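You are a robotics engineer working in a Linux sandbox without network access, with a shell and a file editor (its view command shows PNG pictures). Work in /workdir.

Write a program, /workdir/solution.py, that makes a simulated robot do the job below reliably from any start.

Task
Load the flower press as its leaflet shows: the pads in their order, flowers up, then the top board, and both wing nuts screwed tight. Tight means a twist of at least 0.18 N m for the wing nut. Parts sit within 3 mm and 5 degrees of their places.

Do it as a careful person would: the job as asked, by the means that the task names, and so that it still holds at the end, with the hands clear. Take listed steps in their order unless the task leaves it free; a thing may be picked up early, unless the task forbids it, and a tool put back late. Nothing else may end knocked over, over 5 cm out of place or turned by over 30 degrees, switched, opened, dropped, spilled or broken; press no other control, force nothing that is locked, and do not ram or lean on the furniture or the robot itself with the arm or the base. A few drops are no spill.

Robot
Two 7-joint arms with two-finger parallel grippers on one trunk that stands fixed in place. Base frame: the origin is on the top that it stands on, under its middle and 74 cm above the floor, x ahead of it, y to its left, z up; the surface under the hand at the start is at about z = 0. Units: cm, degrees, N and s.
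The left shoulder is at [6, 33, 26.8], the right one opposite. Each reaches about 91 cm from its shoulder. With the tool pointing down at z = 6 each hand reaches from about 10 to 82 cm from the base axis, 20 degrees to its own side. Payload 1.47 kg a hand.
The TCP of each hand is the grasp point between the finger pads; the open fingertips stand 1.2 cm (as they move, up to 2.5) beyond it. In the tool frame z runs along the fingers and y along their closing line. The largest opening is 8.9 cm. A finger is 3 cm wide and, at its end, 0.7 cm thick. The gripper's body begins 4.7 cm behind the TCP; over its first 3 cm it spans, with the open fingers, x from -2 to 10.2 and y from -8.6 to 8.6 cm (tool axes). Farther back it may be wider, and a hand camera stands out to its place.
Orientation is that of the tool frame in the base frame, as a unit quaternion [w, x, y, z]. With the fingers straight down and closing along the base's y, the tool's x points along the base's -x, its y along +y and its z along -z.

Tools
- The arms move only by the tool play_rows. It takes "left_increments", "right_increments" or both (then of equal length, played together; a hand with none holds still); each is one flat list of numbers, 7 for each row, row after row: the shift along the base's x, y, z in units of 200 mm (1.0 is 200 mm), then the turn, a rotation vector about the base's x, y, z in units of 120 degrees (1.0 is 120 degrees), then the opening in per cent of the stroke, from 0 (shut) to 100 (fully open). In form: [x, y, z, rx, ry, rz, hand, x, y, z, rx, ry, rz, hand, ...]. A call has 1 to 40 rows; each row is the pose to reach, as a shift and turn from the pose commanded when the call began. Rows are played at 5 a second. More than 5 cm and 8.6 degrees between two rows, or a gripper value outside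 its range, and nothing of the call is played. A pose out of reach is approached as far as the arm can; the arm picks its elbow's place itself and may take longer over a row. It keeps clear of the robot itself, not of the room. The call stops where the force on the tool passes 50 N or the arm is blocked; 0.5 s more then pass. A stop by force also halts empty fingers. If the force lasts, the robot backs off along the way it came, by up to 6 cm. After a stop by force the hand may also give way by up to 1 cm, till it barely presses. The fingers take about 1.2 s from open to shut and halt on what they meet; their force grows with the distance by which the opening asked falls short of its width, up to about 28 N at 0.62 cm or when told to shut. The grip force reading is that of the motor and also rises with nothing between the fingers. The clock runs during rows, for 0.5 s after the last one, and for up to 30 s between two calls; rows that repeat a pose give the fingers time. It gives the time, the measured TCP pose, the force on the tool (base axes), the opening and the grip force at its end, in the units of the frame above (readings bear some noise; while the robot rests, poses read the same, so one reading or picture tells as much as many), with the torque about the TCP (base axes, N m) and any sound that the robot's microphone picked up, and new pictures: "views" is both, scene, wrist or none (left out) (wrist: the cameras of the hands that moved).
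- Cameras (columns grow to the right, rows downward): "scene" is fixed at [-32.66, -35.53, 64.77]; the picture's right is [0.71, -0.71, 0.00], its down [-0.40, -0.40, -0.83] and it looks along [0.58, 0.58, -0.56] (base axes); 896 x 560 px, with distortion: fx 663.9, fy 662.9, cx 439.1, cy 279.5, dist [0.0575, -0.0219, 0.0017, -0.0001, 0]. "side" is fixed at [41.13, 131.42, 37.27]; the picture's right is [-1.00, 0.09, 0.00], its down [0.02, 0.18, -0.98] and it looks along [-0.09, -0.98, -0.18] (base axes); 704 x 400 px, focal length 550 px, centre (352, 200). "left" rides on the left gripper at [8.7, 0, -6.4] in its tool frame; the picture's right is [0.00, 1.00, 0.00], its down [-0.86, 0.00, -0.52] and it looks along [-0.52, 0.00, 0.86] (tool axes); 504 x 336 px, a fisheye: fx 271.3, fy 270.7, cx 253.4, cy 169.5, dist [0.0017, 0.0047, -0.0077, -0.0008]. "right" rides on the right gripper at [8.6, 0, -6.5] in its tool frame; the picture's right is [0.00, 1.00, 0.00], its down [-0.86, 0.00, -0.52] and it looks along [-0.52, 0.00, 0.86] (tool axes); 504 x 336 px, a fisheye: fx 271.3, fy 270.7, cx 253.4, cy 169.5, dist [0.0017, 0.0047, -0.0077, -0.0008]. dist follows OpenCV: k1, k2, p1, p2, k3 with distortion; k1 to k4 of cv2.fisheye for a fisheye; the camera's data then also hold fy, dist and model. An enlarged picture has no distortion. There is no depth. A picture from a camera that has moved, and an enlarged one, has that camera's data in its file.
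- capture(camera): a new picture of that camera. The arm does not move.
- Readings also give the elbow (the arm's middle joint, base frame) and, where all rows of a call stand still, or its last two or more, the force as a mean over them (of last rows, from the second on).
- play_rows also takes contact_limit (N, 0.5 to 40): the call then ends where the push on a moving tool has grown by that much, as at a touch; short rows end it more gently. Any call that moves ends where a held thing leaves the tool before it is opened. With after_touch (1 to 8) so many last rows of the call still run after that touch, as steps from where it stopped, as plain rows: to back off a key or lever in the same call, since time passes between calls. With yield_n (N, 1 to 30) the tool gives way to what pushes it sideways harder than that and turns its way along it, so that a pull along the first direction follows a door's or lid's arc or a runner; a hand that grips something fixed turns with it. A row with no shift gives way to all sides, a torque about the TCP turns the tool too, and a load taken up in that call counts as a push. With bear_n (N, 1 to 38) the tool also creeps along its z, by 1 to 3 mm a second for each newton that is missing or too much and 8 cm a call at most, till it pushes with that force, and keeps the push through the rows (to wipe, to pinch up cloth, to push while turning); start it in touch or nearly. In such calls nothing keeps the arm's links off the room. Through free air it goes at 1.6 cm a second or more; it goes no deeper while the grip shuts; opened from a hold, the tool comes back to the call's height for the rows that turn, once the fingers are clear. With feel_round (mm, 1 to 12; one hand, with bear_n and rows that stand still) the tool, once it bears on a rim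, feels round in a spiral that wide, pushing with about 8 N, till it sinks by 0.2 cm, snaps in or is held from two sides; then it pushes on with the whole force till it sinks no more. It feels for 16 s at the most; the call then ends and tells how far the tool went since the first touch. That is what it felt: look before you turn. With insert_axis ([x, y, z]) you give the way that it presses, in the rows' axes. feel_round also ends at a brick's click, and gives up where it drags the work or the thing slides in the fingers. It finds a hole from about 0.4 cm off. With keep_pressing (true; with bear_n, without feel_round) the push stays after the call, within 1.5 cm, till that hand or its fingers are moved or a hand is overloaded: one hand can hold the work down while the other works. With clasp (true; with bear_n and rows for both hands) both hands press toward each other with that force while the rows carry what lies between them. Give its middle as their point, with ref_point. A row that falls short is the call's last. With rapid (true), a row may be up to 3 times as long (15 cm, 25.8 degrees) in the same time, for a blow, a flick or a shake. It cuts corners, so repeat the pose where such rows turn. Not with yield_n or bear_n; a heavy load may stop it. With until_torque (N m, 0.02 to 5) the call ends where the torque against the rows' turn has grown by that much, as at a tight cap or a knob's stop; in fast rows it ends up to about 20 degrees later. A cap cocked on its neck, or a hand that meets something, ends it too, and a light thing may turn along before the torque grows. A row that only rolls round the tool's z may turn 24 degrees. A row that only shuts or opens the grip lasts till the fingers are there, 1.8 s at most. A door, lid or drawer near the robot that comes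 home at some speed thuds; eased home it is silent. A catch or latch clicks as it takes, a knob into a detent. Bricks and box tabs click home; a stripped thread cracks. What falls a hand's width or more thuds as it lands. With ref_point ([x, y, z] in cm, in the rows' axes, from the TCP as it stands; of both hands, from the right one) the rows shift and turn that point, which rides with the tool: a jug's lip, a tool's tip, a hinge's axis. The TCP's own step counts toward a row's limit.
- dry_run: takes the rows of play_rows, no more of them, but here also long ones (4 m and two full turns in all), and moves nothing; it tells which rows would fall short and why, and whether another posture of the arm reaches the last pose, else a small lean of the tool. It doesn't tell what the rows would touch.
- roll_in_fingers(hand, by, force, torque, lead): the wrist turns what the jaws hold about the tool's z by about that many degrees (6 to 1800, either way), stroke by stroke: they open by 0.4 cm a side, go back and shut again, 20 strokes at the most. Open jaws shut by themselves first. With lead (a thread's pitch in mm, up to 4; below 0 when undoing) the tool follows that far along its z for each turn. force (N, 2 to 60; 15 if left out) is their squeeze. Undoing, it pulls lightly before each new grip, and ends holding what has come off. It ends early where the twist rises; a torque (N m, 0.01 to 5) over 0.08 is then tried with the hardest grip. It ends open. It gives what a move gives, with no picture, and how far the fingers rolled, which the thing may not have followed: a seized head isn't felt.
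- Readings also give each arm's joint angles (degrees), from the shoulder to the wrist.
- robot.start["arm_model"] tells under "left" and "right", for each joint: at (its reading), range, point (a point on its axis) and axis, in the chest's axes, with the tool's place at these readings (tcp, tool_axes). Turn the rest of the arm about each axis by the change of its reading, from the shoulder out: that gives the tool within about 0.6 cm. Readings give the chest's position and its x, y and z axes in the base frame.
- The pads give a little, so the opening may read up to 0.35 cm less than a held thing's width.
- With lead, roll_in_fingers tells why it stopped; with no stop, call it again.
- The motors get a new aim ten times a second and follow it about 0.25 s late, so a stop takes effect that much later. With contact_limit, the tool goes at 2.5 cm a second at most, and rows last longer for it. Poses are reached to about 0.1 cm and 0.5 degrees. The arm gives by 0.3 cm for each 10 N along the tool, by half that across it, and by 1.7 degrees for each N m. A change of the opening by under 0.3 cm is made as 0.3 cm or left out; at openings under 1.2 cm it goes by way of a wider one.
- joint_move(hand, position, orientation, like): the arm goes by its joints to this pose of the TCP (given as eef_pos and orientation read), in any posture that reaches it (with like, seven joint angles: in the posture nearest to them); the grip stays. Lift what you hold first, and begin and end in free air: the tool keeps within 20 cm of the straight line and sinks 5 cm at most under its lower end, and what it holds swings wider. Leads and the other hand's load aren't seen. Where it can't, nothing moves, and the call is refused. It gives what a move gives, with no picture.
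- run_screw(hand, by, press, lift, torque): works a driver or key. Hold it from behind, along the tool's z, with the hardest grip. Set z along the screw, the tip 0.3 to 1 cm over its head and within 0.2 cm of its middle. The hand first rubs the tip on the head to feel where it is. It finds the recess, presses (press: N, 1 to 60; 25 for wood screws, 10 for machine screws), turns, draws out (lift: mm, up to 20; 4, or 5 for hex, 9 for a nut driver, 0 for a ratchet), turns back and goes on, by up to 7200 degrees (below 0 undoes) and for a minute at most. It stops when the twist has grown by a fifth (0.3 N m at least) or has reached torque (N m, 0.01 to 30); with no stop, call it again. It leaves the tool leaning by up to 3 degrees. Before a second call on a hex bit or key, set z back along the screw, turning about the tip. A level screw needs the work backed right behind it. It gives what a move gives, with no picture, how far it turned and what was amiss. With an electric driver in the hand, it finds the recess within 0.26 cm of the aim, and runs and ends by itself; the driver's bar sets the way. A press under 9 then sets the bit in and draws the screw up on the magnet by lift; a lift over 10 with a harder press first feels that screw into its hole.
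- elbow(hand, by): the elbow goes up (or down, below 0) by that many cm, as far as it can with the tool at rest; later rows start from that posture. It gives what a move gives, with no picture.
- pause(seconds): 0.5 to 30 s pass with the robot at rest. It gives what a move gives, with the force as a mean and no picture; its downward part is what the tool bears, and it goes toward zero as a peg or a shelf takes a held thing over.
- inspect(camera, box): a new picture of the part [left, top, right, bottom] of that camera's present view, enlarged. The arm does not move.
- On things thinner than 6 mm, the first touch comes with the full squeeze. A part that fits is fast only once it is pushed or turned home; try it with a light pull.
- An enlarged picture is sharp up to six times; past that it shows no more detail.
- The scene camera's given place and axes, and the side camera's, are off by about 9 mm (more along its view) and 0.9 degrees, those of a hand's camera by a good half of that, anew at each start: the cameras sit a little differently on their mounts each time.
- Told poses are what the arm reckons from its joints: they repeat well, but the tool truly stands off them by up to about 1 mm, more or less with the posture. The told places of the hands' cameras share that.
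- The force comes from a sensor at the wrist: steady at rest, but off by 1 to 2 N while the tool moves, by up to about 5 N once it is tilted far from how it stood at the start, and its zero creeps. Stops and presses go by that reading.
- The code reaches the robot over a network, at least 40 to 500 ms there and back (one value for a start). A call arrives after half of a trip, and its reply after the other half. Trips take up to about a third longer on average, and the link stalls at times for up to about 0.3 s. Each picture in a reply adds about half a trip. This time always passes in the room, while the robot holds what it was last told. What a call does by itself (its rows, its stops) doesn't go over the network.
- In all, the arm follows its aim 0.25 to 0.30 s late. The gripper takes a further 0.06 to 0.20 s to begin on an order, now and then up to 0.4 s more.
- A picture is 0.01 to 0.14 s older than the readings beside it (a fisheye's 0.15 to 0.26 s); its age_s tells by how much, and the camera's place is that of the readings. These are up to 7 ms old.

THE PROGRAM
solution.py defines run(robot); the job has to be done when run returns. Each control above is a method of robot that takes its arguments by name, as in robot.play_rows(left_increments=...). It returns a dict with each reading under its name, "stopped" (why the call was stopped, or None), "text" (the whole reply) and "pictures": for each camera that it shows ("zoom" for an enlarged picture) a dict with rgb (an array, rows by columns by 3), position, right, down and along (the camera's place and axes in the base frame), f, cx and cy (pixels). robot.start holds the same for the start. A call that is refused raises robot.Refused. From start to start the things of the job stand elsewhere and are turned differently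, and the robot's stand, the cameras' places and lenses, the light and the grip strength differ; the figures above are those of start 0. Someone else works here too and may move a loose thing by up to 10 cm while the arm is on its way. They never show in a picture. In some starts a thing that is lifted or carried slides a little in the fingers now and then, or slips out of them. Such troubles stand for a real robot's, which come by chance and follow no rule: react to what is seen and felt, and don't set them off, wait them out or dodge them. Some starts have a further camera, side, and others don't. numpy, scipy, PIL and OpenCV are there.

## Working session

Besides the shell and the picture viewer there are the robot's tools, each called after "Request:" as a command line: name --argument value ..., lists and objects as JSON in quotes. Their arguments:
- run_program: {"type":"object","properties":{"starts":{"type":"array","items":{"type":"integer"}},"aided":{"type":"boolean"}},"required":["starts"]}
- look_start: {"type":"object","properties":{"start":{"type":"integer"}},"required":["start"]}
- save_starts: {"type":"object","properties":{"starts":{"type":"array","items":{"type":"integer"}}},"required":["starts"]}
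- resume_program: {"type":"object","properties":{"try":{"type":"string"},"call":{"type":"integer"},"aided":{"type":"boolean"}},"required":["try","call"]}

Start 0 reads:
clock: 0.0
left_eef_pos: [38.58, 47.6, 33.35]
left_orientation: [0.0, 0.0, 1.0, 0.0]
left_wrist_force: [0.0, 0.0, 0.0]
left_moment: [0.0, 0.0, 0.0]
left_finger_gap: 8.88
left_finger_force: 0.1
left_joint angles: [-44.4, -24.8, 16.0, 122.6, 6.7, 81.5, 149.2]
left_elbow: [1.5, 26.6, 55.52]
right_eef_pos: [45.36, 9.13, 29.08]
right_orientation: [0.0, 0.0, 1.0, 0.0]
right_wrist_force: [0.0, 0.0, 0.0]
right_moment: [0.0, 0.0, 0.0]
right_finger_gap: 8.88
right_finger_force: 0.1
right_joint angles: [42.1, 20.1, 6.1, 80.7, -2.2, 79.3, -131.7]
right_elbow: [16.7, -22.5, 52.51]
chest position: [-0.02, -0.0, 26.82]
chest axes: [[1.0, -0.0004, 0.0], [0.0004, 1.0, 0.0], [0.0, 0.0, 1.0]]
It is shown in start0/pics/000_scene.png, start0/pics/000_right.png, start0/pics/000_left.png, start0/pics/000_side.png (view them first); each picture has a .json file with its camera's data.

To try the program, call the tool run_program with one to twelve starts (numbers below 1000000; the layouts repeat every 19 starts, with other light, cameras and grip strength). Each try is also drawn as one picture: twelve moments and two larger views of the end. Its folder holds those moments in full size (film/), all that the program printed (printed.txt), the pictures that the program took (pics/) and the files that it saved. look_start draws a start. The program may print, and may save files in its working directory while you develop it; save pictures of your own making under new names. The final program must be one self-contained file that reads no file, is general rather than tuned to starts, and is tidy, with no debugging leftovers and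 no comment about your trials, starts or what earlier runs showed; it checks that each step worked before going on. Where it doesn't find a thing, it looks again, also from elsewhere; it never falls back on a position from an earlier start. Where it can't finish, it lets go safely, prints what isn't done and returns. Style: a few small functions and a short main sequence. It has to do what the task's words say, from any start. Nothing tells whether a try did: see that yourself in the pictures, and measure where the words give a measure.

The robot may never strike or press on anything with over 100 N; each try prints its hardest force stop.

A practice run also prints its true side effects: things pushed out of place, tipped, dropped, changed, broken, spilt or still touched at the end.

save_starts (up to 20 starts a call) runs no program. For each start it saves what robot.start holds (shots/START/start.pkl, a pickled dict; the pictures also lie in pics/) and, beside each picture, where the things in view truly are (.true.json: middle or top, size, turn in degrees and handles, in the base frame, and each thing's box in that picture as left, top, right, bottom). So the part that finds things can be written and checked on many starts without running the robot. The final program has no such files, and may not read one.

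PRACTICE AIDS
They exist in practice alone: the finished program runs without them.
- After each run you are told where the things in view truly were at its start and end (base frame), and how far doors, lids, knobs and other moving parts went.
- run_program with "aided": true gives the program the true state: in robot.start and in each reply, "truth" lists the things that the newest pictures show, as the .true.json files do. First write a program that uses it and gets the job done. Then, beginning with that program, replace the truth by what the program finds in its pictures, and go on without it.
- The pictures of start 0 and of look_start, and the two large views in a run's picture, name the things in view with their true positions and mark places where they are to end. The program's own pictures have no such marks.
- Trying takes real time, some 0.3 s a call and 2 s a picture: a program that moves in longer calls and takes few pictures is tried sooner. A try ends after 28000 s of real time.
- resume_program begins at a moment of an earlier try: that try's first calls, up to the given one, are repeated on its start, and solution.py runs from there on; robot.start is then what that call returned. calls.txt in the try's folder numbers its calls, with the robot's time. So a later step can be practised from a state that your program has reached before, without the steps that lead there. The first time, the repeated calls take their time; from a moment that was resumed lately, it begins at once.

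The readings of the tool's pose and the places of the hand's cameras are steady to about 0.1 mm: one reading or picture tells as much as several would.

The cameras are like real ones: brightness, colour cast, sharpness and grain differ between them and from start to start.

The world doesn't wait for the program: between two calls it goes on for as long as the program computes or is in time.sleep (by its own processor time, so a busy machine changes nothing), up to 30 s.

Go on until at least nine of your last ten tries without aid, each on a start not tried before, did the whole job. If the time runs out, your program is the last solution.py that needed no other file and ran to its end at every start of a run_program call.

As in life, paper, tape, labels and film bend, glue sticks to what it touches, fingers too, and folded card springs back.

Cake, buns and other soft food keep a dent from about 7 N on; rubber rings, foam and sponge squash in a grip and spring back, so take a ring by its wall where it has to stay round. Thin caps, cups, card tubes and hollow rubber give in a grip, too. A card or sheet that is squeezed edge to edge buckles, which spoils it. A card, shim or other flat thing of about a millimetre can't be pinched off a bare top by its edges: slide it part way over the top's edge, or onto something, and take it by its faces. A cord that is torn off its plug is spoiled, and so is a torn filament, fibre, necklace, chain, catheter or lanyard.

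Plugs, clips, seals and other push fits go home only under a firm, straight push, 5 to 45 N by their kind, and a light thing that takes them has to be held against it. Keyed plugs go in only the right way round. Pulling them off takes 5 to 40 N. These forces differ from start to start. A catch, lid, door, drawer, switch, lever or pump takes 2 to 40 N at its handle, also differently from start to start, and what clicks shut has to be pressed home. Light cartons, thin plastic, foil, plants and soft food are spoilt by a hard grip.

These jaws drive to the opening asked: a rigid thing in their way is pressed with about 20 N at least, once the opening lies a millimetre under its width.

```bash
cd /workdir; ls -laR . | head -50; for f in start0/pics/*.json; do echo $f; cat $f; echo; done; nproc; free -g; python3 -c "import numpy, scipy, cv2, PIL; print(numpy.__version__, scipy.__version__, cv2.__version__, PIL.__version__)"
```

```text
.:
total 16
drwxr-xr-x  4 agent agent 4096 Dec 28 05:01 .
drwxr-xr-x 22 root  root  4096 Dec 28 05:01 ..
drwxr-xr-x  2 agent agent 4096 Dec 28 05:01 pics
drwxr-xr-x  3 agent agent 4096 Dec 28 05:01 start0

./pics:
total 8
drwxr-xr-x 2 agent agent 4096 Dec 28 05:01 .
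drwxr-xr-x 4 agent agent 4096 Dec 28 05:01 ..

./start0:
total 12
drwxr-xr-x 3 agent agent 4096 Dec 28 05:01 .
drwxr-xr-x 4 agent agent 4096 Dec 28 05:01 ..
drwxr-xr-x 2 agent agent 4096 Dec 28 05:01 pics

./start0/pics:
total 1636
drwxr-xr-x 2 agent agent   4096 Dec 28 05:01 .
drwxr-xr-x 3 agent agent   4096 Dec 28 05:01 ..
-rw-r--r-- 1 agent agent    271 Jan  1  1970 000_left.json
-rw-r--r-- 1 agent agent 247790 Jan  1  1970 000_left.png
-rw-r--r-- 1 agent agent    269 Jan  1  1970 000_right.json
-rw-r--r-- 1 agent agent 244631 Jan  1  1970 000_right.png
-rw-r--r-- 1 agent agent    276 Jan  1  1970 000_scene.json
-rw-r--r-- 1 agent agent 758410 Jan  1  1970 000_scene.png
-rw-r--r-- 1 agent agent    194 Jan  1  1970 000_side.json
-rw-r--r-- 1 agent agent 392710 Jan  1  1970 000_side.png
start0/pics/000_left.json
{"position": [29.98, 47.65, 39.87], "right": [0.0015, 1.0, -0.0001], "down": [0.8558, -0.0013, 0.5174], "along": [0.5174, -0.0008, -0.8558], "f": 271.3, "cx": 253.4, "cy": 169.5, "fy": 270.7, "dist": [0.0017, 0.0047, -0.0077, -0.0008], "model": "fisheye", "age_s": 0.215}
start0/pics/000_right.json
{"position": [36.77, 9.16, 35.51], "right": [0.0015, 1.0, -0.0006], "down": [0.8555, -0.001, 0.5177], "along": [0.5177, -0.0013, -0.8555], "f": 271.3, "cx": 253.4, "cy": 169.5, "fy": 270.7, "dist": [0.0017, 0.0047, -0.0077, -0.0008], "model": "fisheye", "age_s": 0.201}
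start0/pics/000_scene.json
{"position": [-32.66, -35.53, 64.77], "right": [0.7084, -0.7058, 0.0], "down": [-0.3982, -0.3997, -0.8256], "along": [0.5827, 0.5849, -0.5642], "f": 663.9, "cx": 439.1, "cy": 279.5, "fy": 662.9, "dist": [0.0575, -0.0219, 0.0017, -0.0001, 0], "model": "radial", "age_s": 0.106}
start0/pics/000_side.json
{"position": [41.13, 131.42, 37.27], "right": [-0.9958, 0.0911, 0.0], "down": [0.0167, 0.183, -0.983], "along": [-0.0896, -0.9789, -0.1838], "f": 549.5, "cx": 352.0, "cy": 200.0, "age_s": 0.091}
2
               total        used        free      shared  buff/cache   available
Mem:               3           0           3           0           0           3
Swap:              0           0           0
2.3.5 1.16.1 4.12.0 12.3.0
```

View /workdir/start0/pics/000_scene.png

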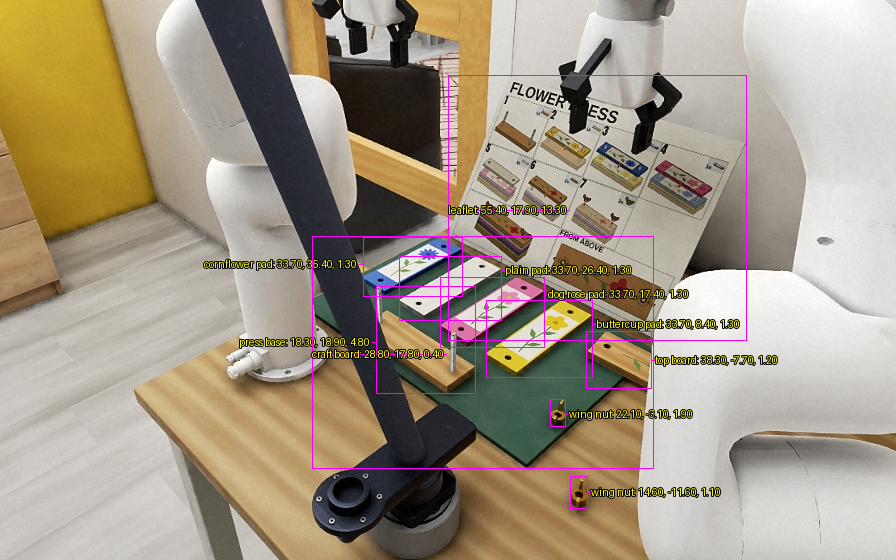

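View /workdir/start0/pics/000_right.png

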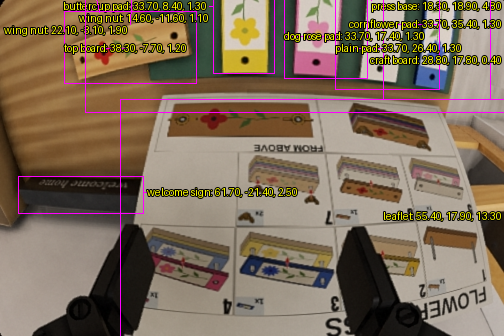

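View /workdir/start0/pics/000_left.png

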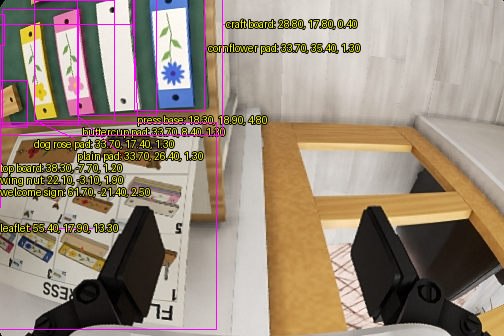

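View /workdir/start0/pics/000_side.png

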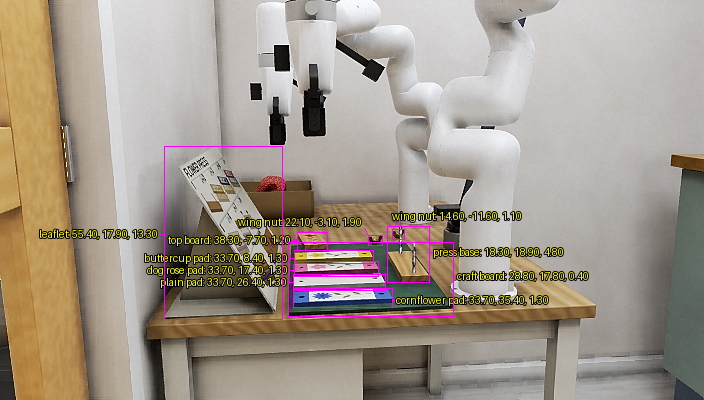

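Request:
save_starts --starts '[0,1,2,3,4,5,6,7,8,9,10,11,12,13,14,15,16,17,18]'

```text
shots/0: start.pkl, pics/000_scene.true.json, pics/000_right.true.json, pics/000_left.true.json, pics/000_side.true.json
shots/1: start.pkl, pics/000_scene.true.json, pics/000_right.true.json, pics/000_left.true.json, pics/000_side.true.json
shots/2: start.pkl, pics/000_scene.true.json, pics/000_right.true.json, pics/000_left.true.json, pics/000_side.true.json
shots/3: start.pkl, pics/000_scene.true.json, pics/000_right.true.json, pics/000_left.true.json, pics/000_side.true.json
shots/4: start.pkl, pics/000_scene.true.json, pics/000_right.true.json, pics/000_left.true.json, pics/000_side.true.json
shots/5: start.pkl, pics/000_scene.true.json, pics/000_right.true.json, pics/000_left.true.json, pics/000_side.true.json
shots/6: start.pkl, pics/000_scene.true.json, pics/000_right.true.json, pics/000_left.true.json, pics/000_side.true.json
shots/7: start.pkl, pics/000_scene.true.json, pics/000_right.true.json, pics/000_left.true.json, pics/000_side.true.json
shots/8: start.pkl, pics/000_scene.true.json, pics/000_right.true.json, pics/000_left.true.json, pics/000_side.true.json
shots/9: start.pkl, pics/000_scene.true.json, pics/000_right.true.json, pics/000_left.true.json, pics/000_side.true.json
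shots/10: start.pkl, pics/000_scene.true.json, pics/000_right.true.json, pics/000_left.true.json, pics/000_side.true.json
shots/11: start.pkl, pics/000_scene.true.json, pics/000_right.true.json, pics/000_left.true.json, pics/000_side.true.json
shots/12: start.pkl, pics/000_scene.true.json, pics/000_right.true.json, pics/000_left.true.json, pics/000_side.true.json
shots/13: start.pkl, pics/000_scene.true.json, pics/000_right.true.json, pics/000_left.true.json, pics/000_side.true.json
shots/14: start.pkl, pics/000_scene.true.json, pics/000_right.true.json, pics/000_left.true.json, pics/000_side.true.json
shots/15: start.pkl, pics/000_scene.true.json, pics/000_right.true.json, pics/000_left.true.json, pics/000_side.true.json
shots/16: start.pkl, pics/000_scene.true.json, pics/000_right.true.json, pics/000_left.true.json, pics/000_side.true.json
shots/17: start.pkl, pics/000_scene.true.json, pics/000_right.true.json, pics/000_left.true.json, pics/000_side.true.json
shots/18: start.pkl, pics/000_scene.true.json, pics/000_right.true.json, pics/000_left.true.json, pics/000_side.true.json
```

```bash
cd /workdir; ls -R shots/0 shots/1; cat shots/0/pics/000_scene.true.json; echo; python3 -c "
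import pickle
s=pickle.load(open('shots/0/start.pkl','rb'))
for k,v in s.items():
    if k=='pictures':
        for c,p in v.items(): print(c,{a:(b if a!='rgb' else b.shape) for a,b in p.items()})
    else: print(k,repr(v))
"
```

```text
shots/0:
pics
start.pkl

shots/0/pics:
000_left.json
000_left.png
000_left.true.json
000_right.json
000_right.png
000_right.true.json
000_scene.json
000_scene.png
000_scene.true.json
000_side.json
000_side.png
000_side.true.json

shots/1:
pics
start.pkl

shots/1/pics:
000_left.json
000_left.png
000_left.true.json
000_right.json
000_right.png
000_right.true.json
000_scene.json
000_scene.png
000_scene.true.json
000_side.json
000_side.png
000_side.true.json
{"time_s": 0.0, "things": [{"name": "press base", "centre": [18.3, 18.9, 4.8], "size": [18.0, 5.6, 8.0], "yaw": -90.0, "tilt": 0, "foot_top_z": [0.8, 8.8], "box": [376, 286, 475, 393]}, {"name": "buttercup pad", "centre": [33.7, 8.4, 1.3], "size": [18.0, 5.6, 0.9], "yaw": 0.0, "tilt": 0, "foot_top_z": [0.8, 1.7], "box": [486, 300, 592, 377]}, {"name": "cornflower pad", "centre": [33.7, 35.4, 1.3], "size": [18.0, 5.6, 0.9], "yaw": 0.0, "tilt": 0, "foot_top_z": [0.8, 1.7], "box": [363, 237, 462, 296]}, {"name": "dog rose pad", "centre": [33.7, 17.4, 1.3], "size": [18.0, 5.6, 0.9], "yaw": 0.0, "tilt": 0, "foot_top_z": [0.8, 1.7], "box": [440, 277, 544, 347]}, {"name": "plain pad", "centre": [33.7, 26.4, 1.3], "size": [18.0, 5.6, 0.9], "yaw": 0.0, "tilt": 0, "foot_top_z": [0.8, 1.7], "box": [399, 256, 501, 320]}, {"name": "top board", "centre": [38.3, -7.7, 1.2], "size": [18.0, 5.6, 1.2], "yaw": -84.0, "tilt": 4, "foot_top_z": [0.0, 2.4], "box": [586, 331, 651, 388]}, {"name": "wing nut", "centre": [14.6, -11.6, 1.1], "size": [3.9, 1.8, 2.2], "yaw": -155.0, "tilt": 0, "foot_top_z": [0.0, 2.2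], "box": [570, 476, 587, 508]}, {"name": "wing nut", "centre": [22.1, -3.1, 1.9], "size": [3.9, 1.8, 2.2], "yaw": 19.0, "tilt": 0, "foot_top_z": [0.8, 3.0], "box": [550, 399, 565, 426]}, {"name": "leaflet", "centre": [55.4, 17.9, 13.3], "size": [42.0, 19.3, 26.5], "yaw": -90.0, "tilt": 0, "foot_top_z": [0.0, 26.5], "box": [448, 75, 746, 340]}, {"name": "craft board", "centre": [28.8, 17.8, 0.4], "size": [45.0, 29.5, 0.8], "yaw": -90.0, "tilt": 0, "foot_top_z": [0.0, 0.8], "box": [312, 236, 653, 468]}, {"name": "welcome sign", "centre": [61.7, -21.4, 2.5], "size": [30.0, 3.6, 5.0], "yaw": -90.0, "tilt": 0, "foot_top_z": [0.0, 5.0]}]}
stopped None
text 'clock: 0.0\nleft_eef_pos: [38.58, 47.6, 33.35]\nleft_orientation: [0.0, 0.0, 1.0, 0.0]\nleft_wrist_force: [0.0, 0.0, 0.0]\nleft_moment: [0.0, 0.0, 0.0]\nleft_finger_gap: 8.88\nleft_finger_force: 0.1\nleft_joint angles: [-44.4, -24.8, 16.0, 122.6, 6.7, 81.5, 149.2]\nleft_elbow: [1.5, 26.6, 55.52]\nright_eef_pos: [45.36, 9.13, 29.08]\nright_orientation: [0.0, 0.0, 1.0, 0.0]\nright_wrist_force: [0.0, 0.0, 0.0]\nright_moment: [0.0, 0.0, 0.0]\nright_finger_gap: 8.88\nright_finger_force: 0.1\nright_joint angles: [42.1, 20.1, 6.1, 80.7, -2.2, 79.3, -131.7]\nright_elbow: [16.7, -22.5, 52.51]\nchest position: [-0.02, -0.0, 26.82]\nchest axes: [[1.0, -0.0004, 0.0], [0.0004, 1.0, 0.0], [0.0, 0.0, 1.0]]'
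clock 0.0
left_eef_pos [38.58, 47.6, 33.35]
left_orientation [0.0, 0.0, 1.0, 0.0]
left_wrist_force [0.0, 0.0, 0.0]
left_moment [0.0, 0.0, 0.0]
left_finger_gap 8.88
left_finger_force 0.1
left_joint angles [-44.4, -24.8, 16.0, 122.6, 6.7, 81.5, 149.2]
left_elbow [1.5, 26.6, 55.52]
right_eef_pos [45.36, 9.13, 29.08]
right_orientation [0.0, 0.0, 1.0, 0.0]
right_wrist_force [0.0, 0.0, 0.0]
right_moment [0.0, 0.0, 0.0]
right_finger_gap 8.88
right_finger_force 0.1
right_joint angles [42.1, 20.1, 6.1, 80.7, -2.2, 79.3, -131.7]
right_elbow [16.7, -22.5, 52.51]
chest position [-0.02, -0.0, 26.82]
chest axes [[1.0, -0.0004, 0.0], [0.0004, 1.0, 0.0], [0.0, 0.0, 1.0]]
scene {'position': array([-32.66, -35.53,  64.77]), 'right': array([ 0.7084, -0.7058,  0.    ]), 'down': array([-0.3982, -0.3997, -0.8256]), 'along': array([ 0.5827,  0.5849, -0.5642]), 'f': 663.9, 'cx': 439.1, 'cy': 279.5, 'fy': 662.9, 'dist': array([ 0.0575, -0.0219,  0.0017, -0.0001,  0.    ]), 'model': 'radial', 'age_s': 0.106, 'rgb': (560, 896, 3)}
right {'position': array([36.77,  9.16, 35.51]), 'right': array([ 1.5e-03,  1.0e+00, -6.0e-04]), 'down': array([ 0.8555, -0.001 ,  0.5177]), 'along': array([ 0.5177, -0.0013, -0.8555]), 'f': 271.3, 'cx': 253.4, 'cy': 169.5, 'fy': 270.7, 'dist': array([ 0.0017,  0.0047, -0.0077, -0.0008]), 'model': 'fisheye', 'age_s': 0.201, 'rgb': (336, 504, 3)}
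left {'position': array([29.98, 47.65, 39.87]), 'right': array([ 1.5e-03,  1.0e+00, -1.0e-04]), 'down': array([ 0.8558, -0.0013,  0.5174]), 'along': array([ 5.174e-01, -8.000e-04, -8.558e-01]), 'f': 271.3, 'cx': 253.4, 'cy': 169.5, 'fy': 270.7, 'dist': array([ 0.0017,  0.0047, -0.0077, -0.0008]), 'model': 'fisheye', 'age_s': 0.215, 'rgb': (336, 504, 3)}
side {'position': array([ 41.13, 131.42,  37.27]), 'right': array([-0.9958,  0.0911,  0.    ]), 'down': array([ 0.0167,  0.183 , -0.983 ]), 'along': array([-0.0896, -0.9789, -0.1838]), 'f': 549.5, 'cx': 352.0, 'cy': 200.0, 'age_s': 0.091, 'rgb': (400, 704, 3)}
arm_model {'left': {'at': [-44.37, -24.81, 15.99, 122.57, 6.71, 81.45, 149.18], 'range': [[-175.0, 175.0], [-116.0, 118.0], [-175.0, 175.0], [-3.0, 181.0], [-175.0, 175.0], [-95.0, 178.0], [-175.0, 175.0]], 'point': [[6.0, 33.0, 0.0], [6.0, 33.0, 0.0], [-2.79, 24.4, 26.6], [1.5, 26.57, 28.72], [32.04, 43.72, 31.23], [32.04, 43.72, 31.23], [38.57, 47.61, 21.53]], 'axis': [[0.0, 0.0, -1.0], [-0.6993, 0.7148, 0.0], [0.2999, 0.2934, -0.9077], [-0.4935, 0.862, 0.1156], [-0.8495, -0.5062, 0.1487], [-0.5119, 0.859, 0.0001], [0.0001, 0.0, 1.0]], 'slides': [False, False, False, False, False, False, False], 'tcp': [38.57, 47.61, 6.55], 'tool_axes': [[-1.0, 0.0005, 0.0001], [0.0005, 1.0, 0.0], [-0.0001, 0.0, -1.0]]}, 'right': {'at': [42.14, 20.14, 6.12, 80.69, -2.16, 79.31, -131.69], 'range': [[-175.0, 175.0], [-116.0, 118.0], [-175.0, 175.0], [-3.0, 181.0], [-175.0, 175.0], [-95.0, 178.0], [-175.0, 175.0]], 'point': [[6.0, -33.0, 0.0], [6.0, -33.0, 0.0], [13.48, -26.23, 27.51], [16.74, -22.53, 25.72], [40.3, 3.47, 26.96], [40.3, 3.47, 26.96], [45.36, 9.14, 17.26]], 'axis': [[0.0, 0.0, 1.0], [-0.6709, 0.7415, 0.0], [0.2553, 0.231, 0.9389], [-0.7413, 0.6701, 0.0367], [0.6538, 0.7335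, -0.1858], [-0.7465, 0.6654, -0.0003], [0.0, -0.0004, -1.0]], 'slides': [False, False, False, False, False, False, False], 'tcp': [45.36, 9.14, 2.28], 'tool_axes': [[-1.0, 0.0003, 0.0], [0.0003, 1.0, -0.0004], [0.0, -0.0004, -1.0]]}}
```

```bash
cd /workdir; cat > show_truth.py <<'E'
import json,pickle,glob,os
for s in range(19):
    st=pickle.load(open(f'shots/{s}/start.pkl','rb'))
    T={}
    for f in sorted(glob.glob(f'shots/{s}/pics/*.true.json')):
        for t in json.load(open(f))['things']:
            T[(t['name'],tuple(t['centre']))]=t
    print('==',s,list(st['pictures']),st['left_eef_pos'],st['left_orientation'],st['right_eef_pos'],st['right_orientation'],st['chest position'],st['arm_model']['left']['point'][0],st['pictures']['scene']['position'])
    for k,t in sorted(T.items()):
        print('   ',t['name'],t['centre'],t['size'],t['yaw'],t['tilt'],t['foot_top_z'],{a:b for a,b in t.items() if a not in('name','centre','size','yaw','tilt','foot_top_z','box')} or '')
E
python3 show_truth.py
```

```text
== 0 ['scene', 'right', 'left', 'side'] [38.58, 47.6, 33.35] [0.0, 0.0, 1.0, 0.0] [45.36, 9.13, 29.08] [0.0, 0.0, 1.0, 0.0] [-0.02, -0.0, 26.82] [6.0, 33.0, 0.0] [-32.66 -35.53  64.77]
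    buttercup pad [33.7, 8.4, 1.3] [18.0, 5.6, 0.9] 0.0 0 [0.8, 1.7] 
    cornflower pad [33.7, 35.4, 1.3] [18.0, 5.6, 0.9] 0.0 0 [0.8, 1.7] 
    craft board [28.8, 17.8, 0.4] [45.0, 29.5, 0.8] -90.0 0 [0.0, 0.8] 
    dog rose pad [33.7, 17.4, 1.3] [18.0, 5.6, 0.9] 0.0 0 [0.8, 1.7] 
    leaflet [55.4, 17.9, 13.3] [42.0, 19.3, 26.5] -90.0 0 [0.0, 26.5] 
    plain pad [33.7, 26.4, 1.3] [18.0, 5.6, 0.9] 0.0 0 [0.8, 1.7] 
    press base [18.3, 18.9, 4.8] [18.0, 5.6, 8.0] -90.0 0 [0.8, 8.8] 
    top board [38.3, -7.7, 1.2] [18.0, 5.6, 1.2] -84.0 4 [0.0, 2.4] 
    welcome sign [61.7, -21.4, 2.5] [30.0, 3.6, 5.0] -90.0 0 [0.0, 5.0] 
    wing nut [14.6, -11.6, 1.1] [3.9, 1.8, 2.2] -155.0 0 [0.0, 2.2] 
    wing nut [22.1, -3.1, 1.9] [3.9, 1.8, 2.2] 19.0 0 [0.8, 3.0] 
== 1 ['scene', 'right', 'left', 'side'] [39.23, 46.47, 35.09] [0.0, 0.001, 1.0, 0.0] [45.88, 6.1, 26.81] [0.0, 0.001, 1.0, 0.0] [0.0, -0.01, 26.8] [6.0, 33.0, 0.0] [-17.53 -33.41  66.95]
    buttercup pad [38.1, 18.9, 1.3] [18.0, 5.6, 0.9] 0.0 0 [0.8, 1.7] 
    cornflower pad [38.3, 45.9, 1.3] [18.0, 5.6, 0.9] 0.0 0 [0.8, 1.7] 
    craft board [33.2, 28.3, 0.4] [45.0, 29.5, 0.8] -90.0 0 [0.0, 0.8] 
    dog rose pad [17.8, -1.8, 0.5] [18.0, 5.6, 0.9] 170.0 0 [0.0, 0.9] 
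    leaflet [60.3, 27.7, 13.3] [42.0, 19.3, 26.5] -88.0 0 [0.0, 26.5] 
    plain pad [38.2, 36.9, 1.3] [18.0, 5.6, 0.9] 0.0 0 [0.8, 1.7] 
    press base [21.5, 30.8, 4.8] [18.0, 5.6, 8.0] 76.0 0 [0.8, 8.8] 
    top board [38.0, 9.9, 1.4] [18.0, 5.6, 1.2] 0.0 0 [0.8, 2.0] 
    welcome sign [66.7, -11.4, 2.5] [30.0, 3.6, 5.0] -90.0 0 [0.0, 5.0] 
    wing nut [24.7, 9.6, 1.9] [3.9, 1.8, 2.2] -169.0 0 [0.8, 3.0] 
    wing nut [41.2, -3.4, 1.1] [3.9, 1.8, 2.2] -62.0 0 [0.0, 2.2] 
== 2 ['scene', 'right', 'left', 'side'] [44.56, 46.72, 25.02] [0.0, 0.001, 1.0, 0.001] [39.04, 3.15, 27.78] [0.0, 0.0, 1.0, 0.0] [0.01, 0.01, 26.82] [6.0, 33.0, 0.0] [23.39 88.81 62.88]
    buttercup pad [33.4, 7.9, 1.3] [18.0, 5.6, 0.9] -2.0 0 [0.8, 1.7] 
    cornflower pad [34.2, 34.9, 1.3] [18.0, 5.6, 0.9] -2.0 0 [0.8, 1.7] 
    craft board [28.7, 17.5, 0.4] [45.0, 29.5, 0.8] -92.0 0 [0.0, 0.8] 
    dog rose pad [33.7, 16.9, 1.3] [18.0, 5.6, 0.9] -2.0 0 [0.8, 1.7] 
    leaflet [55.4, 17.9, 13.3] [42.0, 19.3, 26.5] -90.0 0 [0.0, 26.5] 
    plain pad [33.9, 25.9, 1.3] [18.0, 5.6, 0.9] -2.0 0 [0.8, 1.7] 
    press base [13.0, 17.4, 4.5] [18.0, 5.6, 8.0] -35.0 4 [-0.1, 9.2] 
    top board [36.0, -13.1, 0.6] [18.0, 5.6, 1.2] 16.0 0 [0.0, 1.2] 
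    welcome sign [61.7, -21.4, 2.5] [30.0, 3.6, 5.0] -90.0 0 [0.0, 5.0] 
    wing nut [20.5, -12.5, 1.1] [3.9, 1.8, 2.2] -35.0 0 [0.0, 2.2] 
    wing nut [22.3, -0.6, 1.9] [3.9, 1.8, 2.2] 74.0 0 [0.8, 3.0] 
== 3 ['scene', 'right', 'left', 'side'] [38.18, 51.49, 31.25] [0.0, 0.001, 1.0, 0.0] [39.01, 3.84, 32.47] [0.001, 0.001, 1.0, 0.001] [0.01, 0.0, 26.81] [6.0, 33.0, 0.0] [-13.9  -29.92  84.6 ]
    buttercup pad [33.3, 9.4, 1.3] [18.0, 5.6, 0.9] 2.0 0 [0.8, 1.7] 
    cornflower pad [32.5, 36.4, 1.3] [18.0, 5.6, 0.9] 2.0 0 [0.8, 1.7] 
    craft board [28.1, 18.6, 0.4] [45.0, 29.5, 0.8] -88.0 0 [0.0, 0.8] 
    dog rose pad [33.1, 18.4, 1.3] [18.0, 5.6, 0.9] 2.0 0 [0.8, 1.7] 
    leaflet [55.1, 17.9, 13.3] [42.0, 19.3, 26.5] -89.0 0 [0.0, 26.5] 
    plain pad [32.8, 27.4, 1.3] [18.0, 5.6, 0.9] 2.0 0 [0.8, 1.7] 
    press base [14.7, 12.4, 4.7] [18.0, 5.6, 8.0] 127.0 3 [0.3, 9.1] 
    top board [34.5, -9.4, 1.1] [18.0, 5.6, 1.2] -113.0 3 [0.0, 2.2] 
    wing nut [15.8, -12.0, 1.1] [3.9, 1.8, 2.2] -110.0 0 [0.0, 2.2] 
    wing nut [22.0, -3.6, 1.9] [3.9, 1.8, 2.2] -174.0 0 [0.8, 3.0] 
== 4 ['scene', 'right', 'left', 'side'] [36.38, 52.79, 35.74] [0.001, 0.001, 1.0, 0.001] [38.79, 5.29, 35.84] [0.0, 0.0, 1.0, 0.0] [-0.01, -0.01, 26.8] [6.0, 33.0, 0.0] [  3.3  -19.37  85.12]
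    buttercup pad [38.2, 19.1, 1.3] [18.0, 5.6, 0.9] 0.0 0 [0.8, 1.7] 
    cornflower pad [38.0, 46.1, 1.3] [18.0, 5.6, 0.9] 0.0 0 [0.8, 1.7] 
    craft board [33.2, 28.5, 0.4] [45.0, 29.5, 0.8] -90.0 0 [0.0, 0.8] 
    dog rose pad [38.2, 28.1, 1.3] [18.0, 5.6, 0.9] 0.0 0 [0.8, 1.7] 
    leaflet [60.4, 27.9, 13.3] [42.0, 19.3, 26.5] -90.0 0 [0.0, 26.5] 
    plain pad [38.1, 37.1, 1.3] [18.0, 5.6, 0.9] 0.0 0 [0.8, 1.7] 
    press base [18.8, 17.8, 4.7] [18.0, 5.6, 8.0] -92.0 7 [0.3, 9.0] 
    top board [38.3, 10.1, 1.4] [18.0, 5.6, 1.2] 0.0 0 [0.8, 2.0] 
    wing nut [25.0, 6.5, 1.9] [3.9, 1.8, 2.2] 0.0 0 [0.8, 3.0] 
    wing nut [25.3, 0.1, 1.1] [3.9, 1.8, 2.2] -108.0 0 [0.0, 2.2] 
== 5 ['scene', 'right', 'left', 'side'] [44.86, 31.76, 25.03] [0.0, 0.0, 1.0, 0.0] [38.27, -8.43, 33.23] [0.001, 0.0, 1.0, 0.001] [0.01, -0.0, 26.79] [6.0, 33.0, 0.0] [-24.06 -40.51  75.05]
    buttercup pad [33.7, 8.4, 1.3] [18.0, 5.6, 0.9] 0.0 0 [0.8, 1.7] 
    cornflower pad [33.7, 35.4, 1.3] [18.0, 5.6, 0.9] 0.0 0 [0.8, 1.7] 
    craft board [28.8, 17.8, 0.4] [45.0, 29.5, 0.8] -90.0 0 [0.0, 0.8] 
    dog rose pad [14.4, 18.4, 1.3] [18.0, 5.6, 0.9] 50.0 0 [0.8, 1.7] 
    leaflet [55.4, 17.9, 13.3] [42.0, 19.3, 26.5] -90.0 0 [0.0, 26.5] 
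    plain pad [33.7, 26.4, 1.3] [18.0, 5.6, 0.9] 0.0 0 [0.8, 1.7] 
    press base [15.5, -10.5, 4.4] [18.0, 5.6, 8.0] -75.0 3 [0.0, 8.9] 
    top board [33.7, -0.6, 1.4] [18.0, 5.6, 1.2] 0.0 0 [0.8, 2.0] 
    welcome sign [61.7, -21.4, 2.5] [30.0, 3.6, 5.0] -90.0 0 [0.0, 5.0] 
    wing nut [24.9, -9.2, 1.1] [3.9, 1.8, 2.2] 86.0 0 [0.0, 2.2] 
    wing nut [35.2, -9.6, 1.1] [3.9, 1.8, 2.2] 135.0 0 [0.0, 2.2] 
== 6 ['scene', 'right', 'left', 'side'] [37.19, 48.85, 35.83] [0.0, 0.001, 1.0, 0.0] [38.49, 7.17, 32.46] [0.0, 0.0, 1.0, 0.0] [-0.0, 0.0, 26.8] [6.0, 33.0, 0.0] [ -5.38 -25.26  76.61]
    buttercup pad [37.7, 12.1, 1.3] [18.0, 5.6, 0.9] 0.0 0 [0.8, 1.7] 
    cornflower pad [37.9, 39.1, 1.3] [18.0, 5.6, 0.9] 0.0 0 [0.8, 1.7] 
    craft board [32.9, 21.6, 0.4] [45.0, 29.5, 0.8] -90.0 0 [0.0, 0.8] 
    dog rose pad [37.8, 21.1, 1.3] [18.0, 5.6, 0.9] 0.0 0 [0.8, 1.7] 
    leaflet [60.4, 22.9, 13.3] [42.0, 19.3, 26.5] -90.0 0 [0.0, 26.5] 
    plain pad [37.9, 30.1, 1.3] [18.0, 5.6, 0.9] 0.0 0 [0.8, 1.7] 
    press base [22.4, 22.7, 4.8] [18.0, 5.6, 8.0] -90.0 0 [0.8, 8.8] 
    top board [34.4, 2.1, 1.4] [18.0, 5.6, 1.2] -173.0 0 [0.8, 2.0] 
    wing nut [20.0, 2.6, 1.9] [3.9, 1.8, 2.2] -154.0 0 [0.8, 3.0] 
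    wing nut [21.3, -3.6, 1.1] [3.9, 1.8, 2.2] -15.0 0 [0.0, 2.2] 
== 7 ['scene', 'right', 'left', 'side'] [41.59, 48.82, 25.54] [0.0, 0.0, 1.0, 0.0] [46.27, 2.38, 29.22] [0.001, 0.001, 1.0, 0.0] [-0.0, -0.01, 26.8] [6.0, 33.0, 0.0] [-37.61 -34.81 111.34]
    buttercup pad [33.7, 8.4, 1.3] [18.0, 5.6, 0.9] 0.0 0 [0.8, 1.7] 
    cornflower pad [34.0, 37.5, 1.3] [18.0, 5.6, 0.9] 0.0 0 [0.8, 1.7] 
    craft board [28.8, 17.8, 0.4] [45.0, 29.5, 0.8] -90.0 0 [0.0, 0.8] 
    dog rose pad [33.7, 17.4, 1.3] [18.0, 5.6, 0.9] 0.0 0 [0.8, 1.7] 
    leaflet [55.4, 17.9, 13.3] [42.0, 19.3, 26.5] -90.0 0 [0.0, 26.5] 
    plain pad [33.7, 26.4, 1.3] [18.0, 5.6, 0.9] 0.0 0 [0.8, 1.7] 
    press base [18.3, 18.9, 4.8] [18.0, 5.6, 8.0] -90.0 0 [0.8, 8.8] 
    top board [31.4, -8.1, 1.2] [18.0, 5.6, 1.2] 147.0 4 [0.0, 2.3] 
    welcome sign [61.7, -21.4, 2.5] [30.0, 3.6, 5.0] -90.0 0 [0.0, 5.0] 
    wing nut [11.6, -5.7, 0.8] [3.9, 1.8, 2.2] 107.0 124 [-0.6, 2.1] 
    wing nut [17.0, -11.5, 1.1] [3.9, 1.8, 2.2] -52.0 0 [0.0, 2.2] 
== 8 ['scene', 'right', 'left', 'side'] [33.02, 47.08, 35.84] [0.0, 0.0, 1.0, 0.0] [46.22, 2.78, 27.57] [0.001, 0.001, 1.0, 0.0] [0.0, -0.0, 26.82] [6.0, 33.0, 0.0] [ 8.76 91.92 69.04]
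    buttercup pad [37.9, 23.5, 1.3] [18.0, 5.6, 0.9] 1.0 0 [0.8, 1.7] 
    cornflower pad [37.3, 50.5, 1.3] [18.0, 5.6, 0.9] 1.0 0 [0.8, 1.7] 
    craft board [32.8, 32.8, 0.4] [45.0, 29.5, 0.8] -89.0 0 [0.0, 0.8] 
    dog rose pad [37.7, 32.5, 1.3] [18.0, 5.6, 0.9] 1.0 0 [0.8, 1.7] 
    leaflet [60.4, 32.9, 13.3] [42.0, 19.3, 26.5] -90.0 0 [0.0, 26.5] 
    plain pad [37.5, 41.5, 1.3] [18.0, 5.6, 0.9] 1.0 0 [0.8, 1.7] 
    press base [22.3, 33.7, 4.8] [18.0, 5.6, 8.0] -89.0 0 [0.8, 8.8] 
    top board [37.0, 7.9, 1.2] [18.0, 5.6, 1.2] -107.0 4 [0.0, 2.5] 
    welcome sign [66.7, -6.4, 2.5] [30.0, 3.6, 5.0] -90.0 0 [0.0, 5.0] 
    wing nut [19.9, 18.2, 1.9] [3.9, 1.8, 2.2] -146.0 0 [0.8, 3.0] 
    wing nut [20.1, 2.4, 1.1] [3.9, 1.8, 2.2] 95.0 0 [0.0, 2.2] 
== 9 ['scene', 'right', 'left', 'side'] [41.02, 49.23, 27.34] [0.0, 0.0, 1.0, 0.0] [45.96, 5.39, 26.24] [0.0, 0.0, 1.0, -0.001] [-0.01, -0.0, 26.79] [6.0, 33.0, 0.0] [ -5.36 -29.97  77.37]
    buttercup pad [37.0, 14.3, 1.3] [18.0, 5.6, 0.9] 2.0 0 [0.8, 1.7] 
    cornflower pad [36.2, 41.3, 1.3] [18.0, 5.6, 0.9] 2.0 0 [0.8, 1.7] 
    craft board [31.8, 23.6, 0.4] [45.0, 29.5, 0.8] -88.0 0 [0.0, 0.8] 
    dog rose pad [36.7, 23.3, 1.3] [18.0, 5.6, 0.9] 2.0 0 [0.8, 1.7] 
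    leaflet [60.4, 22.9, 13.3] [42.0, 19.3, 26.5] -90.0 0 [0.0, 26.5] 
    plain pad [36.4, 32.3, 1.3] [18.0, 5.6, 0.9] 2.0 0 [0.8, 1.7] 
    press base [21.3, 24.3, 4.8] [18.0, 5.6, 8.0] -88.0 0 [0.8, 8.8] 
    top board [37.2, -2.0, 1.2] [18.0, 5.6, 1.2] 59.0 4 [0.0, 2.4] 
    welcome sign [66.7, -16.4, 2.5] [30.0, 3.6, 5.0] -90.0 0 [0.0, 5.0] 
    wing nut [21.2, -5.3, 1.1] [3.9, 1.8, 2.2] -107.0 0 [0.0, 2.2] 
    wing nut [21.3, 7.7, 1.9] [3.9, 1.8, 2.2] 29.0 0 [0.8, 3.0] 
== 10 ['scene', 'right', 'left', 'side'] [35.89, 53.06, 35.84] [0.0, 0.0, 1.0, 0.0] [38.79, 5.61, 34.37] [0.0, 0.0, 1.0, 0.001] [-0.0, 0.01, 26.79] [6.0, 33.0, 0.0] [-21.41 -26.34  65.  ]
    buttercup pad [38.0, 17.1, 1.3] [18.0, 5.6, 0.9] -2.0 0 [0.8, 1.7] 
    cornflower pad [38.7, 44.1, 1.3] [18.0, 5.6, 0.9] -2.0 0 [0.8, 1.7] 
    craft board [33.3, 26.6, 0.4] [45.0, 29.5, 0.8] -92.0 0 [0.0, 0.8] 
    dog rose pad [38.2, 26.1, 1.3] [18.0, 5.6, 0.9] -2.0 0 [0.8, 1.7] 
    leaflet [60.4, 27.9, 13.3] [42.0, 19.3, 26.5] -90.0 0 [0.0, 26.5] 
    plain pad [38.5, 35.1, 1.3] [18.0, 5.6, 0.9] -2.0 0 [0.8, 1.7] 
    press base [22.9, 28.0, 4.8] [18.0, 5.6, 8.0] -92.0 0 [0.8, 8.8] 
    top board [35.9, 2.4, 1.3] [18.0, 5.6, 1.2] 124.0 4 [0.0, 2.6] 
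    wing nut [23.0, -1.9, 1.1] [3.9, 1.8, 2.2] 78.0 0 [0.0, 2.2] 
    wing nut [24.2, 9.8, 1.9] [3.9, 1.8, 2.2] -175.0 0 [0.8, 3.0] 
== 11 ['scene', 'right', 'left', 'side'] [41.03, 51.98, 26.5] [0.0, 0.0, 1.0, 0.0] [46.19, 2.62, 30.37] [0.0, 0.0, 1.0, 0.0] [-0.0, -0.03, 26.8] [6.0, 33.0, 0.0] [ -8.29 -28.15  86.89]
    buttercup pad [33.7, 8.4, 1.3] [18.0, 5.6, 0.9] 0.0 0 [0.8, 1.7] 
    cornflower pad [33.7, 35.4, 1.3] [18.0, 5.6, 0.9] 0.0 0 [0.8, 1.7] 
    craft board [28.8, 17.8, 0.4] [45.0, 29.5, 0.8] -90.0 0 [0.0, 0.8] 
    dog rose pad [33.7, 17.4, 1.3] [18.0, 5.6, 0.9] 0.0 0 [0.8, 1.7] 
    leaflet [55.4, 17.9, 13.3] [42.0, 19.3, 26.5] -90.0 0 [0.0, 26.5] 
    plain pad [33.7, 26.4, 1.3] [18.0, 5.6, 0.9] 0.0 0 [0.8, 1.7] 
    press base [14.0, 18.5, 4.6] [18.0, 5.6, 8.0] 170.0 2 [0.3, 8.9] 
    top board [29.7, -7.1, 1.2] [18.0, 5.6, 1.2] 78.0 4 [0.0, 2.5] 
    welcome sign [61.7, -21.4, 2.5] [30.0, 3.6, 5.0] -90.0 0 [0.0, 5.0] 
    wing nut [12.7, -0.7, 1.2] [3.9, 1.8, 2.2] 11.0 10 [-0.2, 2.6] 
    wing nut [42.4, -0.8, 1.9] [3.9, 1.8, 2.2] -170.0 0 [0.8, 3.0] 
== 12 ['scene', 'right', 'left', 'side'] [38.57, 53.05, 35.91] [0.0, 0.001, 1.0, 0.0] [38.73, 5.38, 34.59] [0.0, 0.0, 1.0, -0.001] [-0.0, -0.01, 26.78] [6.0, 33.0, 0.0] [-50.33 -47.12 148.53]
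    buttercup pad [32.8, 9.0, 1.3] [18.0, 5.6, 0.9] -1.0 0 [0.8, 1.7] 
    cornflower pad [33.4, 36.0, 1.3] [18.0, 5.6, 0.9] -1.0 0 [0.8, 1.7] 
    craft board [28.1, 18.5, 0.4] [45.0, 29.5, 0.8] -91.0 0 [0.0, 0.8] 
    dog rose pad [33.0, 18.0, 1.3] [18.0, 5.6, 0.9] -1.0 0 [0.8, 1.7] 
    leaflet [55.4, 17.9, 13.3] [42.0, 19.3, 26.5] -90.0 0 [0.0, 26.5] 
    plain pad [33.2, 27.0, 1.3] [18.0, 5.6, 0.9] -1.0 0 [0.8, 1.7] 
    press base [13.1, 18.4, 4.6] [18.0, 5.6, 8.0] -11.0 4 [-0.1, 9.2] 
    top board [33.7, -3.1, 1.4] [18.0, 5.6, 1.2] 7.0 0 [0.8, 2.0] 
    wing nut [17.6, -9.0, 1.1] [3.9, 1.8, 2.2] 57.0 0 [0.0, 2.2] 
    wing nut [18.5, 10.0, 1.9] [3.9, 1.8, 2.2] 36.0 0 [0.8, 3.0] 
== 13 ['scene', 'right', 'left', 'side'] [42.9, 47.57, 25.09] [0.0, 0.0, 1.0, 0.0] [46.22, 2.04, 29.89] [0.0, 0.001, 1.0, 0.0] [0.0, -0.02, 26.8] [6.0, 33.0, 0.0] [ -6.85 -25.79  84.72]
    buttercup pad [38.7, 13.4, 1.3] [18.0, 5.6, 0.9] 0.0 0 [0.8, 1.7] 
    cornflower pad [38.7, 40.4, 1.3] [18.0, 5.6, 0.9] 0.0 0 [0.8, 1.7] 
    craft board [33.8, 22.8, 0.4] [45.0, 29.5, 0.8] -90.0 0 [0.0, 0.8] 
    dog rose pad [38.7, 22.4, 1.3] [18.0, 5.6, 0.9] 0.0 0 [0.8, 1.7] 
    leaflet [59.8, 23.3, 13.3] [42.0, 19.3, 26.5] -90.0 0 [0.0, 26.5] 
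    plain pad [38.7, 31.4, 1.3] [18.0, 5.6, 0.9] 0.0 0 [0.8, 1.7] 
    press base [19.4, 14.3, 4.8] [18.0, 5.6, 8.0] -75.0 0 [0.8, 8.8] 
    top board [38.7, 4.4, 1.4] [18.0, 5.6, 1.2] 0.0 0 [0.8, 2.0] 
    welcome sign [66.7, -16.4, 2.5] [30.0, 3.6, 5.0] -90.0 0 [0.0, 5.0] 
    wing nut [27.1, 11.4, 1.9] [3.9, 1.8, 2.2] -79.0 0 [0.8, 3.0] 
    wing nut [34.7, -10.4, 1.1] [3.9, 1.8, 2.2] -61.0 0 [0.0, 2.2] 
== 14 ['scene', 'right', 'left', 'side'] [41.25, 49.01, 31.0] [-0.001, 0.0, 1.0, -0.001] [38.9, 4.53, 34.66] [0.0, 0.001, 1.0, 0.0] [-0.0, 0.0, 26.8] [6.0, 33.0, 0.0] [-25.8  -31.55  68.53]
    buttercup pad [34.0, 19.2, 1.3] [18.0, 5.6, 0.9] 1.0 0 [0.8, 1.7] 
    cornflower pad [33.4, 46.2, 1.3] [18.0, 5.6, 0.9] 1.0 0 [0.8, 1.7] 
    craft board [28.9, 28.5, 0.4] [45.0, 29.5, 0.8] -89.0 0 [0.0, 0.8] 
    dog rose pad [33.8, 28.2, 1.3] [18.0, 5.6, 0.9] 1.0 0 [0.8, 1.7] 
    leaflet [55.4, 27.9, 13.3] [42.0, 19.3, 26.5] -90.0 0 [0.0, 26.5] 
    plain pad [33.6, 37.2, 1.3] [18.0, 5.6, 0.9] 1.0 0 [0.8, 1.7] 
    press base [18.4, 29.4, 4.8] [18.0, 5.6, 8.0] -89.0 0 [0.8, 8.8] 
    top board [30.9, 3.3, 1.2] [18.0, 5.6, 1.2] 37.0 4 [0.0, 2.4] 
    welcome sign [61.7, -11.4, 2.5] [30.0, 3.6, 5.0] -90.0 0 [0.0, 5.0] 
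    wing nut [13.0, 6.4, 1.1] [3.9, 1.8, 2.2] -44.0 0 [0.0, 2.2] 
    wing nut [13.5, 12.4, 1.4] [3.9, 1.8, 2.2] -179.0 38 [-0.6, 3.5] 
== 15 ['scene', 'right', 'left', 'side'] [43.91, 47.59, 27.18] [0.0, 0.001, 1.0, 0.0] [46.28, 0.91, 27.19] [0.001, -0.001, 1.0, 0.0] [-0.0, -0.0, 26.81] [6.0, 33.0, 0.0] [-16.61 -14.23  85.63]
    buttercup pad [38.7, 23.4, 1.3] [18.0, 5.6, 0.9] 0.0 0 [0.8, 1.7] 
    cornflower pad [38.7, 50.4, 1.3] [18.0, 5.6, 0.9] 0.0 0 [0.8, 1.7] 
    craft board [33.8, 32.8, 0.4] [45.0, 29.5, 0.8] -90.0 0 [0.0, 0.8] 
    dog rose pad [38.7, 32.4, 1.3] [18.0, 5.6, 0.9] 0.0 0 [0.8, 1.7] 
    leaflet [59.9, 31.2, 13.3] [42.0, 19.3, 26.5] -90.0 0 [0.0, 26.5] 
    plain pad [38.7, 41.4, 1.3] [18.0, 5.6, 0.9] 0.0 0 [0.8, 1.7] 
    press base [17.6, 33.2, 4.5] [18.0, 5.6, 8.0] 98.0 11 [-0.1, 9.1] 
    top board [37.8, 5.5, 1.1] [18.0, 5.6, 1.2] 80.0 3 [0.0, 2.3] 
    welcome sign [66.7, -6.4, 2.5] [30.0, 3.6, 5.0] -90.0 0 [0.0, 5.0] 
    wing nut [21.1, 19.5, 1.9] [3.9, 1.8, 2.2] 73.0 0 [0.8, 3.0] 
    wing nut [25.8, 5.9, 1.1] [3.9, 1.8, 2.2] -125.0 0 [0.0, 2.2] 
== 16 ['scene', 'right', 'left', 'side'] [33.92, 48.25, 35.88] [-0.001, 0.0, 1.0, 0.0] [46.21, 3.07, 31.89] [0.001, 0.0, 1.0, 0.0] [0.01, 0.01, 26.81] [6.0, 33.0, 0.0] [ -8.59 -18.51  85.02]
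    buttercup pad [38.7, 8.4, 1.3] [18.0, 5.6, 0.9] 0.0 0 [0.8, 1.7] 
    cornflower pad [38.7, 35.4, 1.3] [18.0, 5.6, 0.9] 0.0 0 [0.8, 1.7] 
    craft board [33.8, 17.8, 0.4] [45.0, 29.5, 0.8] -90.0 0 [0.0, 0.8] 
    dog rose pad [38.7, 17.4, 1.3] [18.0, 5.6, 0.9] 0.0 0 [0.8, 1.7] 
    leaflet [60.1, 17.0, 13.3] [42.0, 19.3, 26.5] -89.0 0 [0.0, 26.5] 
    plain pad [38.7, 26.4, 1.3] [18.0, 5.6, 0.9] 0.0 0 [0.8, 1.7] 
    press base [17.9, 19.9, 4.5] [18.0, 5.6, 8.0] -175.0 4 [0.0, 9.1] 
    top board [38.7, -0.6, 1.4] [18.0, 5.6, 1.2] 0.0 0 [0.8, 2.0] 
    welcome sign [66.7, -21.4, 2.5] [30.0, 3.6, 5.0] -90.0 0 [0.0, 5.0] 
    wing nut [22.2, 11.2, 1.9] [3.9, 1.8, 2.2] -96.0 0 [0.8, 3.0] 
    wing nut [37.3, -11.7, 1.1] [3.9, 1.8, 2.2] 171.0 0 [0.0, 2.2] 
== 17 ['scene', 'right', 'left', 'side'] [34.53, 52.69, 34.11] [0.0, 0.001, 1.0, 0.0] [46.21, 2.65, 35.65] [0.001, 0.001, 1.0, -0.001] [-0.0, 0.01, 26.8] [6.0, 33.0, 0.0] [-24.41 -28.36  61.19]
    buttercup pad [38.1, 24.0, 1.3] [18.0, 5.6, 0.9] 1.0 0 [0.8, 1.7] 
    cornflower pad [37.6, 51.0, 1.3] [18.0, 5.6, 0.9] 1.0 0 [0.8, 1.7] 
    craft board [33.0, 33.3, 0.4] [45.0, 29.5, 0.8] -89.0 0 [0.0, 0.8] 
    dog rose pad [37.9, 33.0, 1.3] [18.0, 5.6, 0.9] 1.0 0 [0.8, 1.7] 
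    leaflet [60.4, 32.9, 13.3] [42.0, 19.3, 26.5] -90.0 0 [0.0, 26.5] 
    plain pad [37.8, 42.0, 1.3] [18.0, 5.6, 0.9] 1.0 0 [0.8, 1.7] 
    press base [21.4, 34.3, 4.8] [18.0, 5.6, 8.0] -92.0 0 [0.8, 8.8] 
    top board [31.5, 7.6, 1.2] [18.0, 5.6, 1.2] 85.0 4 [0.0, 2.4] 
    welcome sign [66.7, -6.4, 2.5] [30.0, 3.6, 5.0] -90.0 0 [0.0, 5.0] 
    wing nut [22.7, 1.5, 1.1] [3.9, 1.8, 2.2] 137.0 0 [0.0, 2.2] 
    wing nut [23.4, 9.5, 1.4] [3.9, 1.8, 2.2] 72.0 33 [-0.7, 3.4] 
== 18 ['scene', 'right', 'left', 'side'] [36.94, 41.25, 32.67] [0.0, 0.001, 1.0, 0.0] [46.17, 3.08, 25.69] [0.0, 0.0, 1.0, 0.0] [-0.0, 0.01, 26.81] [6.0, 33.0, 0.0] [11.83 73.7  77.04]
    buttercup pad [37.1, 12.4, 1.3] [18.0, 5.6, 0.9] 2.0 0 [0.8, 1.7] 
    cornflower pad [36.2, 39.4, 1.3] [18.0, 5.6, 0.9] 2.0 0 [0.8, 1.7] 
    craft board [31.9, 21.7, 0.4] [45.0, 29.5, 0.8] -88.0 0 [0.0, 0.8] 
    dog rose pad [36.8, 21.4, 1.3] [18.0, 5.6, 0.9] 2.0 0 [0.8, 1.7] 
    leaflet [60.4, 22.9, 13.3] [42.0, 19.3, 26.5] -90.0 0 [0.0, 26.5] 
    plain pad [36.5, 30.4, 1.3] [18.0, 5.6, 0.9] 2.0 0 [0.8, 1.7] 
    press base [21.4, 22.4, 4.8] [18.0, 5.6, 8.0] -88.0 0 [0.8, 8.8] 
    top board [36.0, -5.0, 1.1] [18.0, 5.6, 1.2] -123.0 3 [0.0, 2.3] 
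    welcome sign [66.7, -16.4, 2.5] [30.0, 3.6, 5.0] -90.0 0 [0.0, 5.0] 
    wing nut [19.0, 10.0, 1.9] [3.9, 1.8, 2.2] -167.0 0 [0.8, 3.0] 
    wing nut [20.1, -8.3, 1.1] [3.9, 1.8, 2.2] -103.0 0 [0.0, 2.2] 
```

```bash
cd /workdir; mkdir -p v; python3 -c "
import cv2,numpy as np
for g in range(5):
    ims=[cv2.imread(f'shots/{s}/pics/000_scene.png') for s in range(g*4,min(19,g*4+4))]
    print([i.shape for i in ims])
    while len(ims)<4: ims.append(ims[0]*0)
    cv2.imwrite(f'v/scenes{g}.png',np.vstack([np.hstack(ims[:2]),np.hstack(ims[2:])]))
"
```

```text
[(560, 896, 3), (560, 896, 3), (560, 896, 3), (560, 896, 3)]
[(560, 896, 3), (560, 896, 3), (560, 896, 3), (560, 896, 3)]
[(560, 896, 3), (560, 896, 3), (560, 896, 3), (560, 896, 3)]
[(560, 896, 3), (560, 896, 3), (560, 896, 3), (560, 896, 3)]
[(560, 896, 3), (560, 896, 3), (560, 896, 3)]
```

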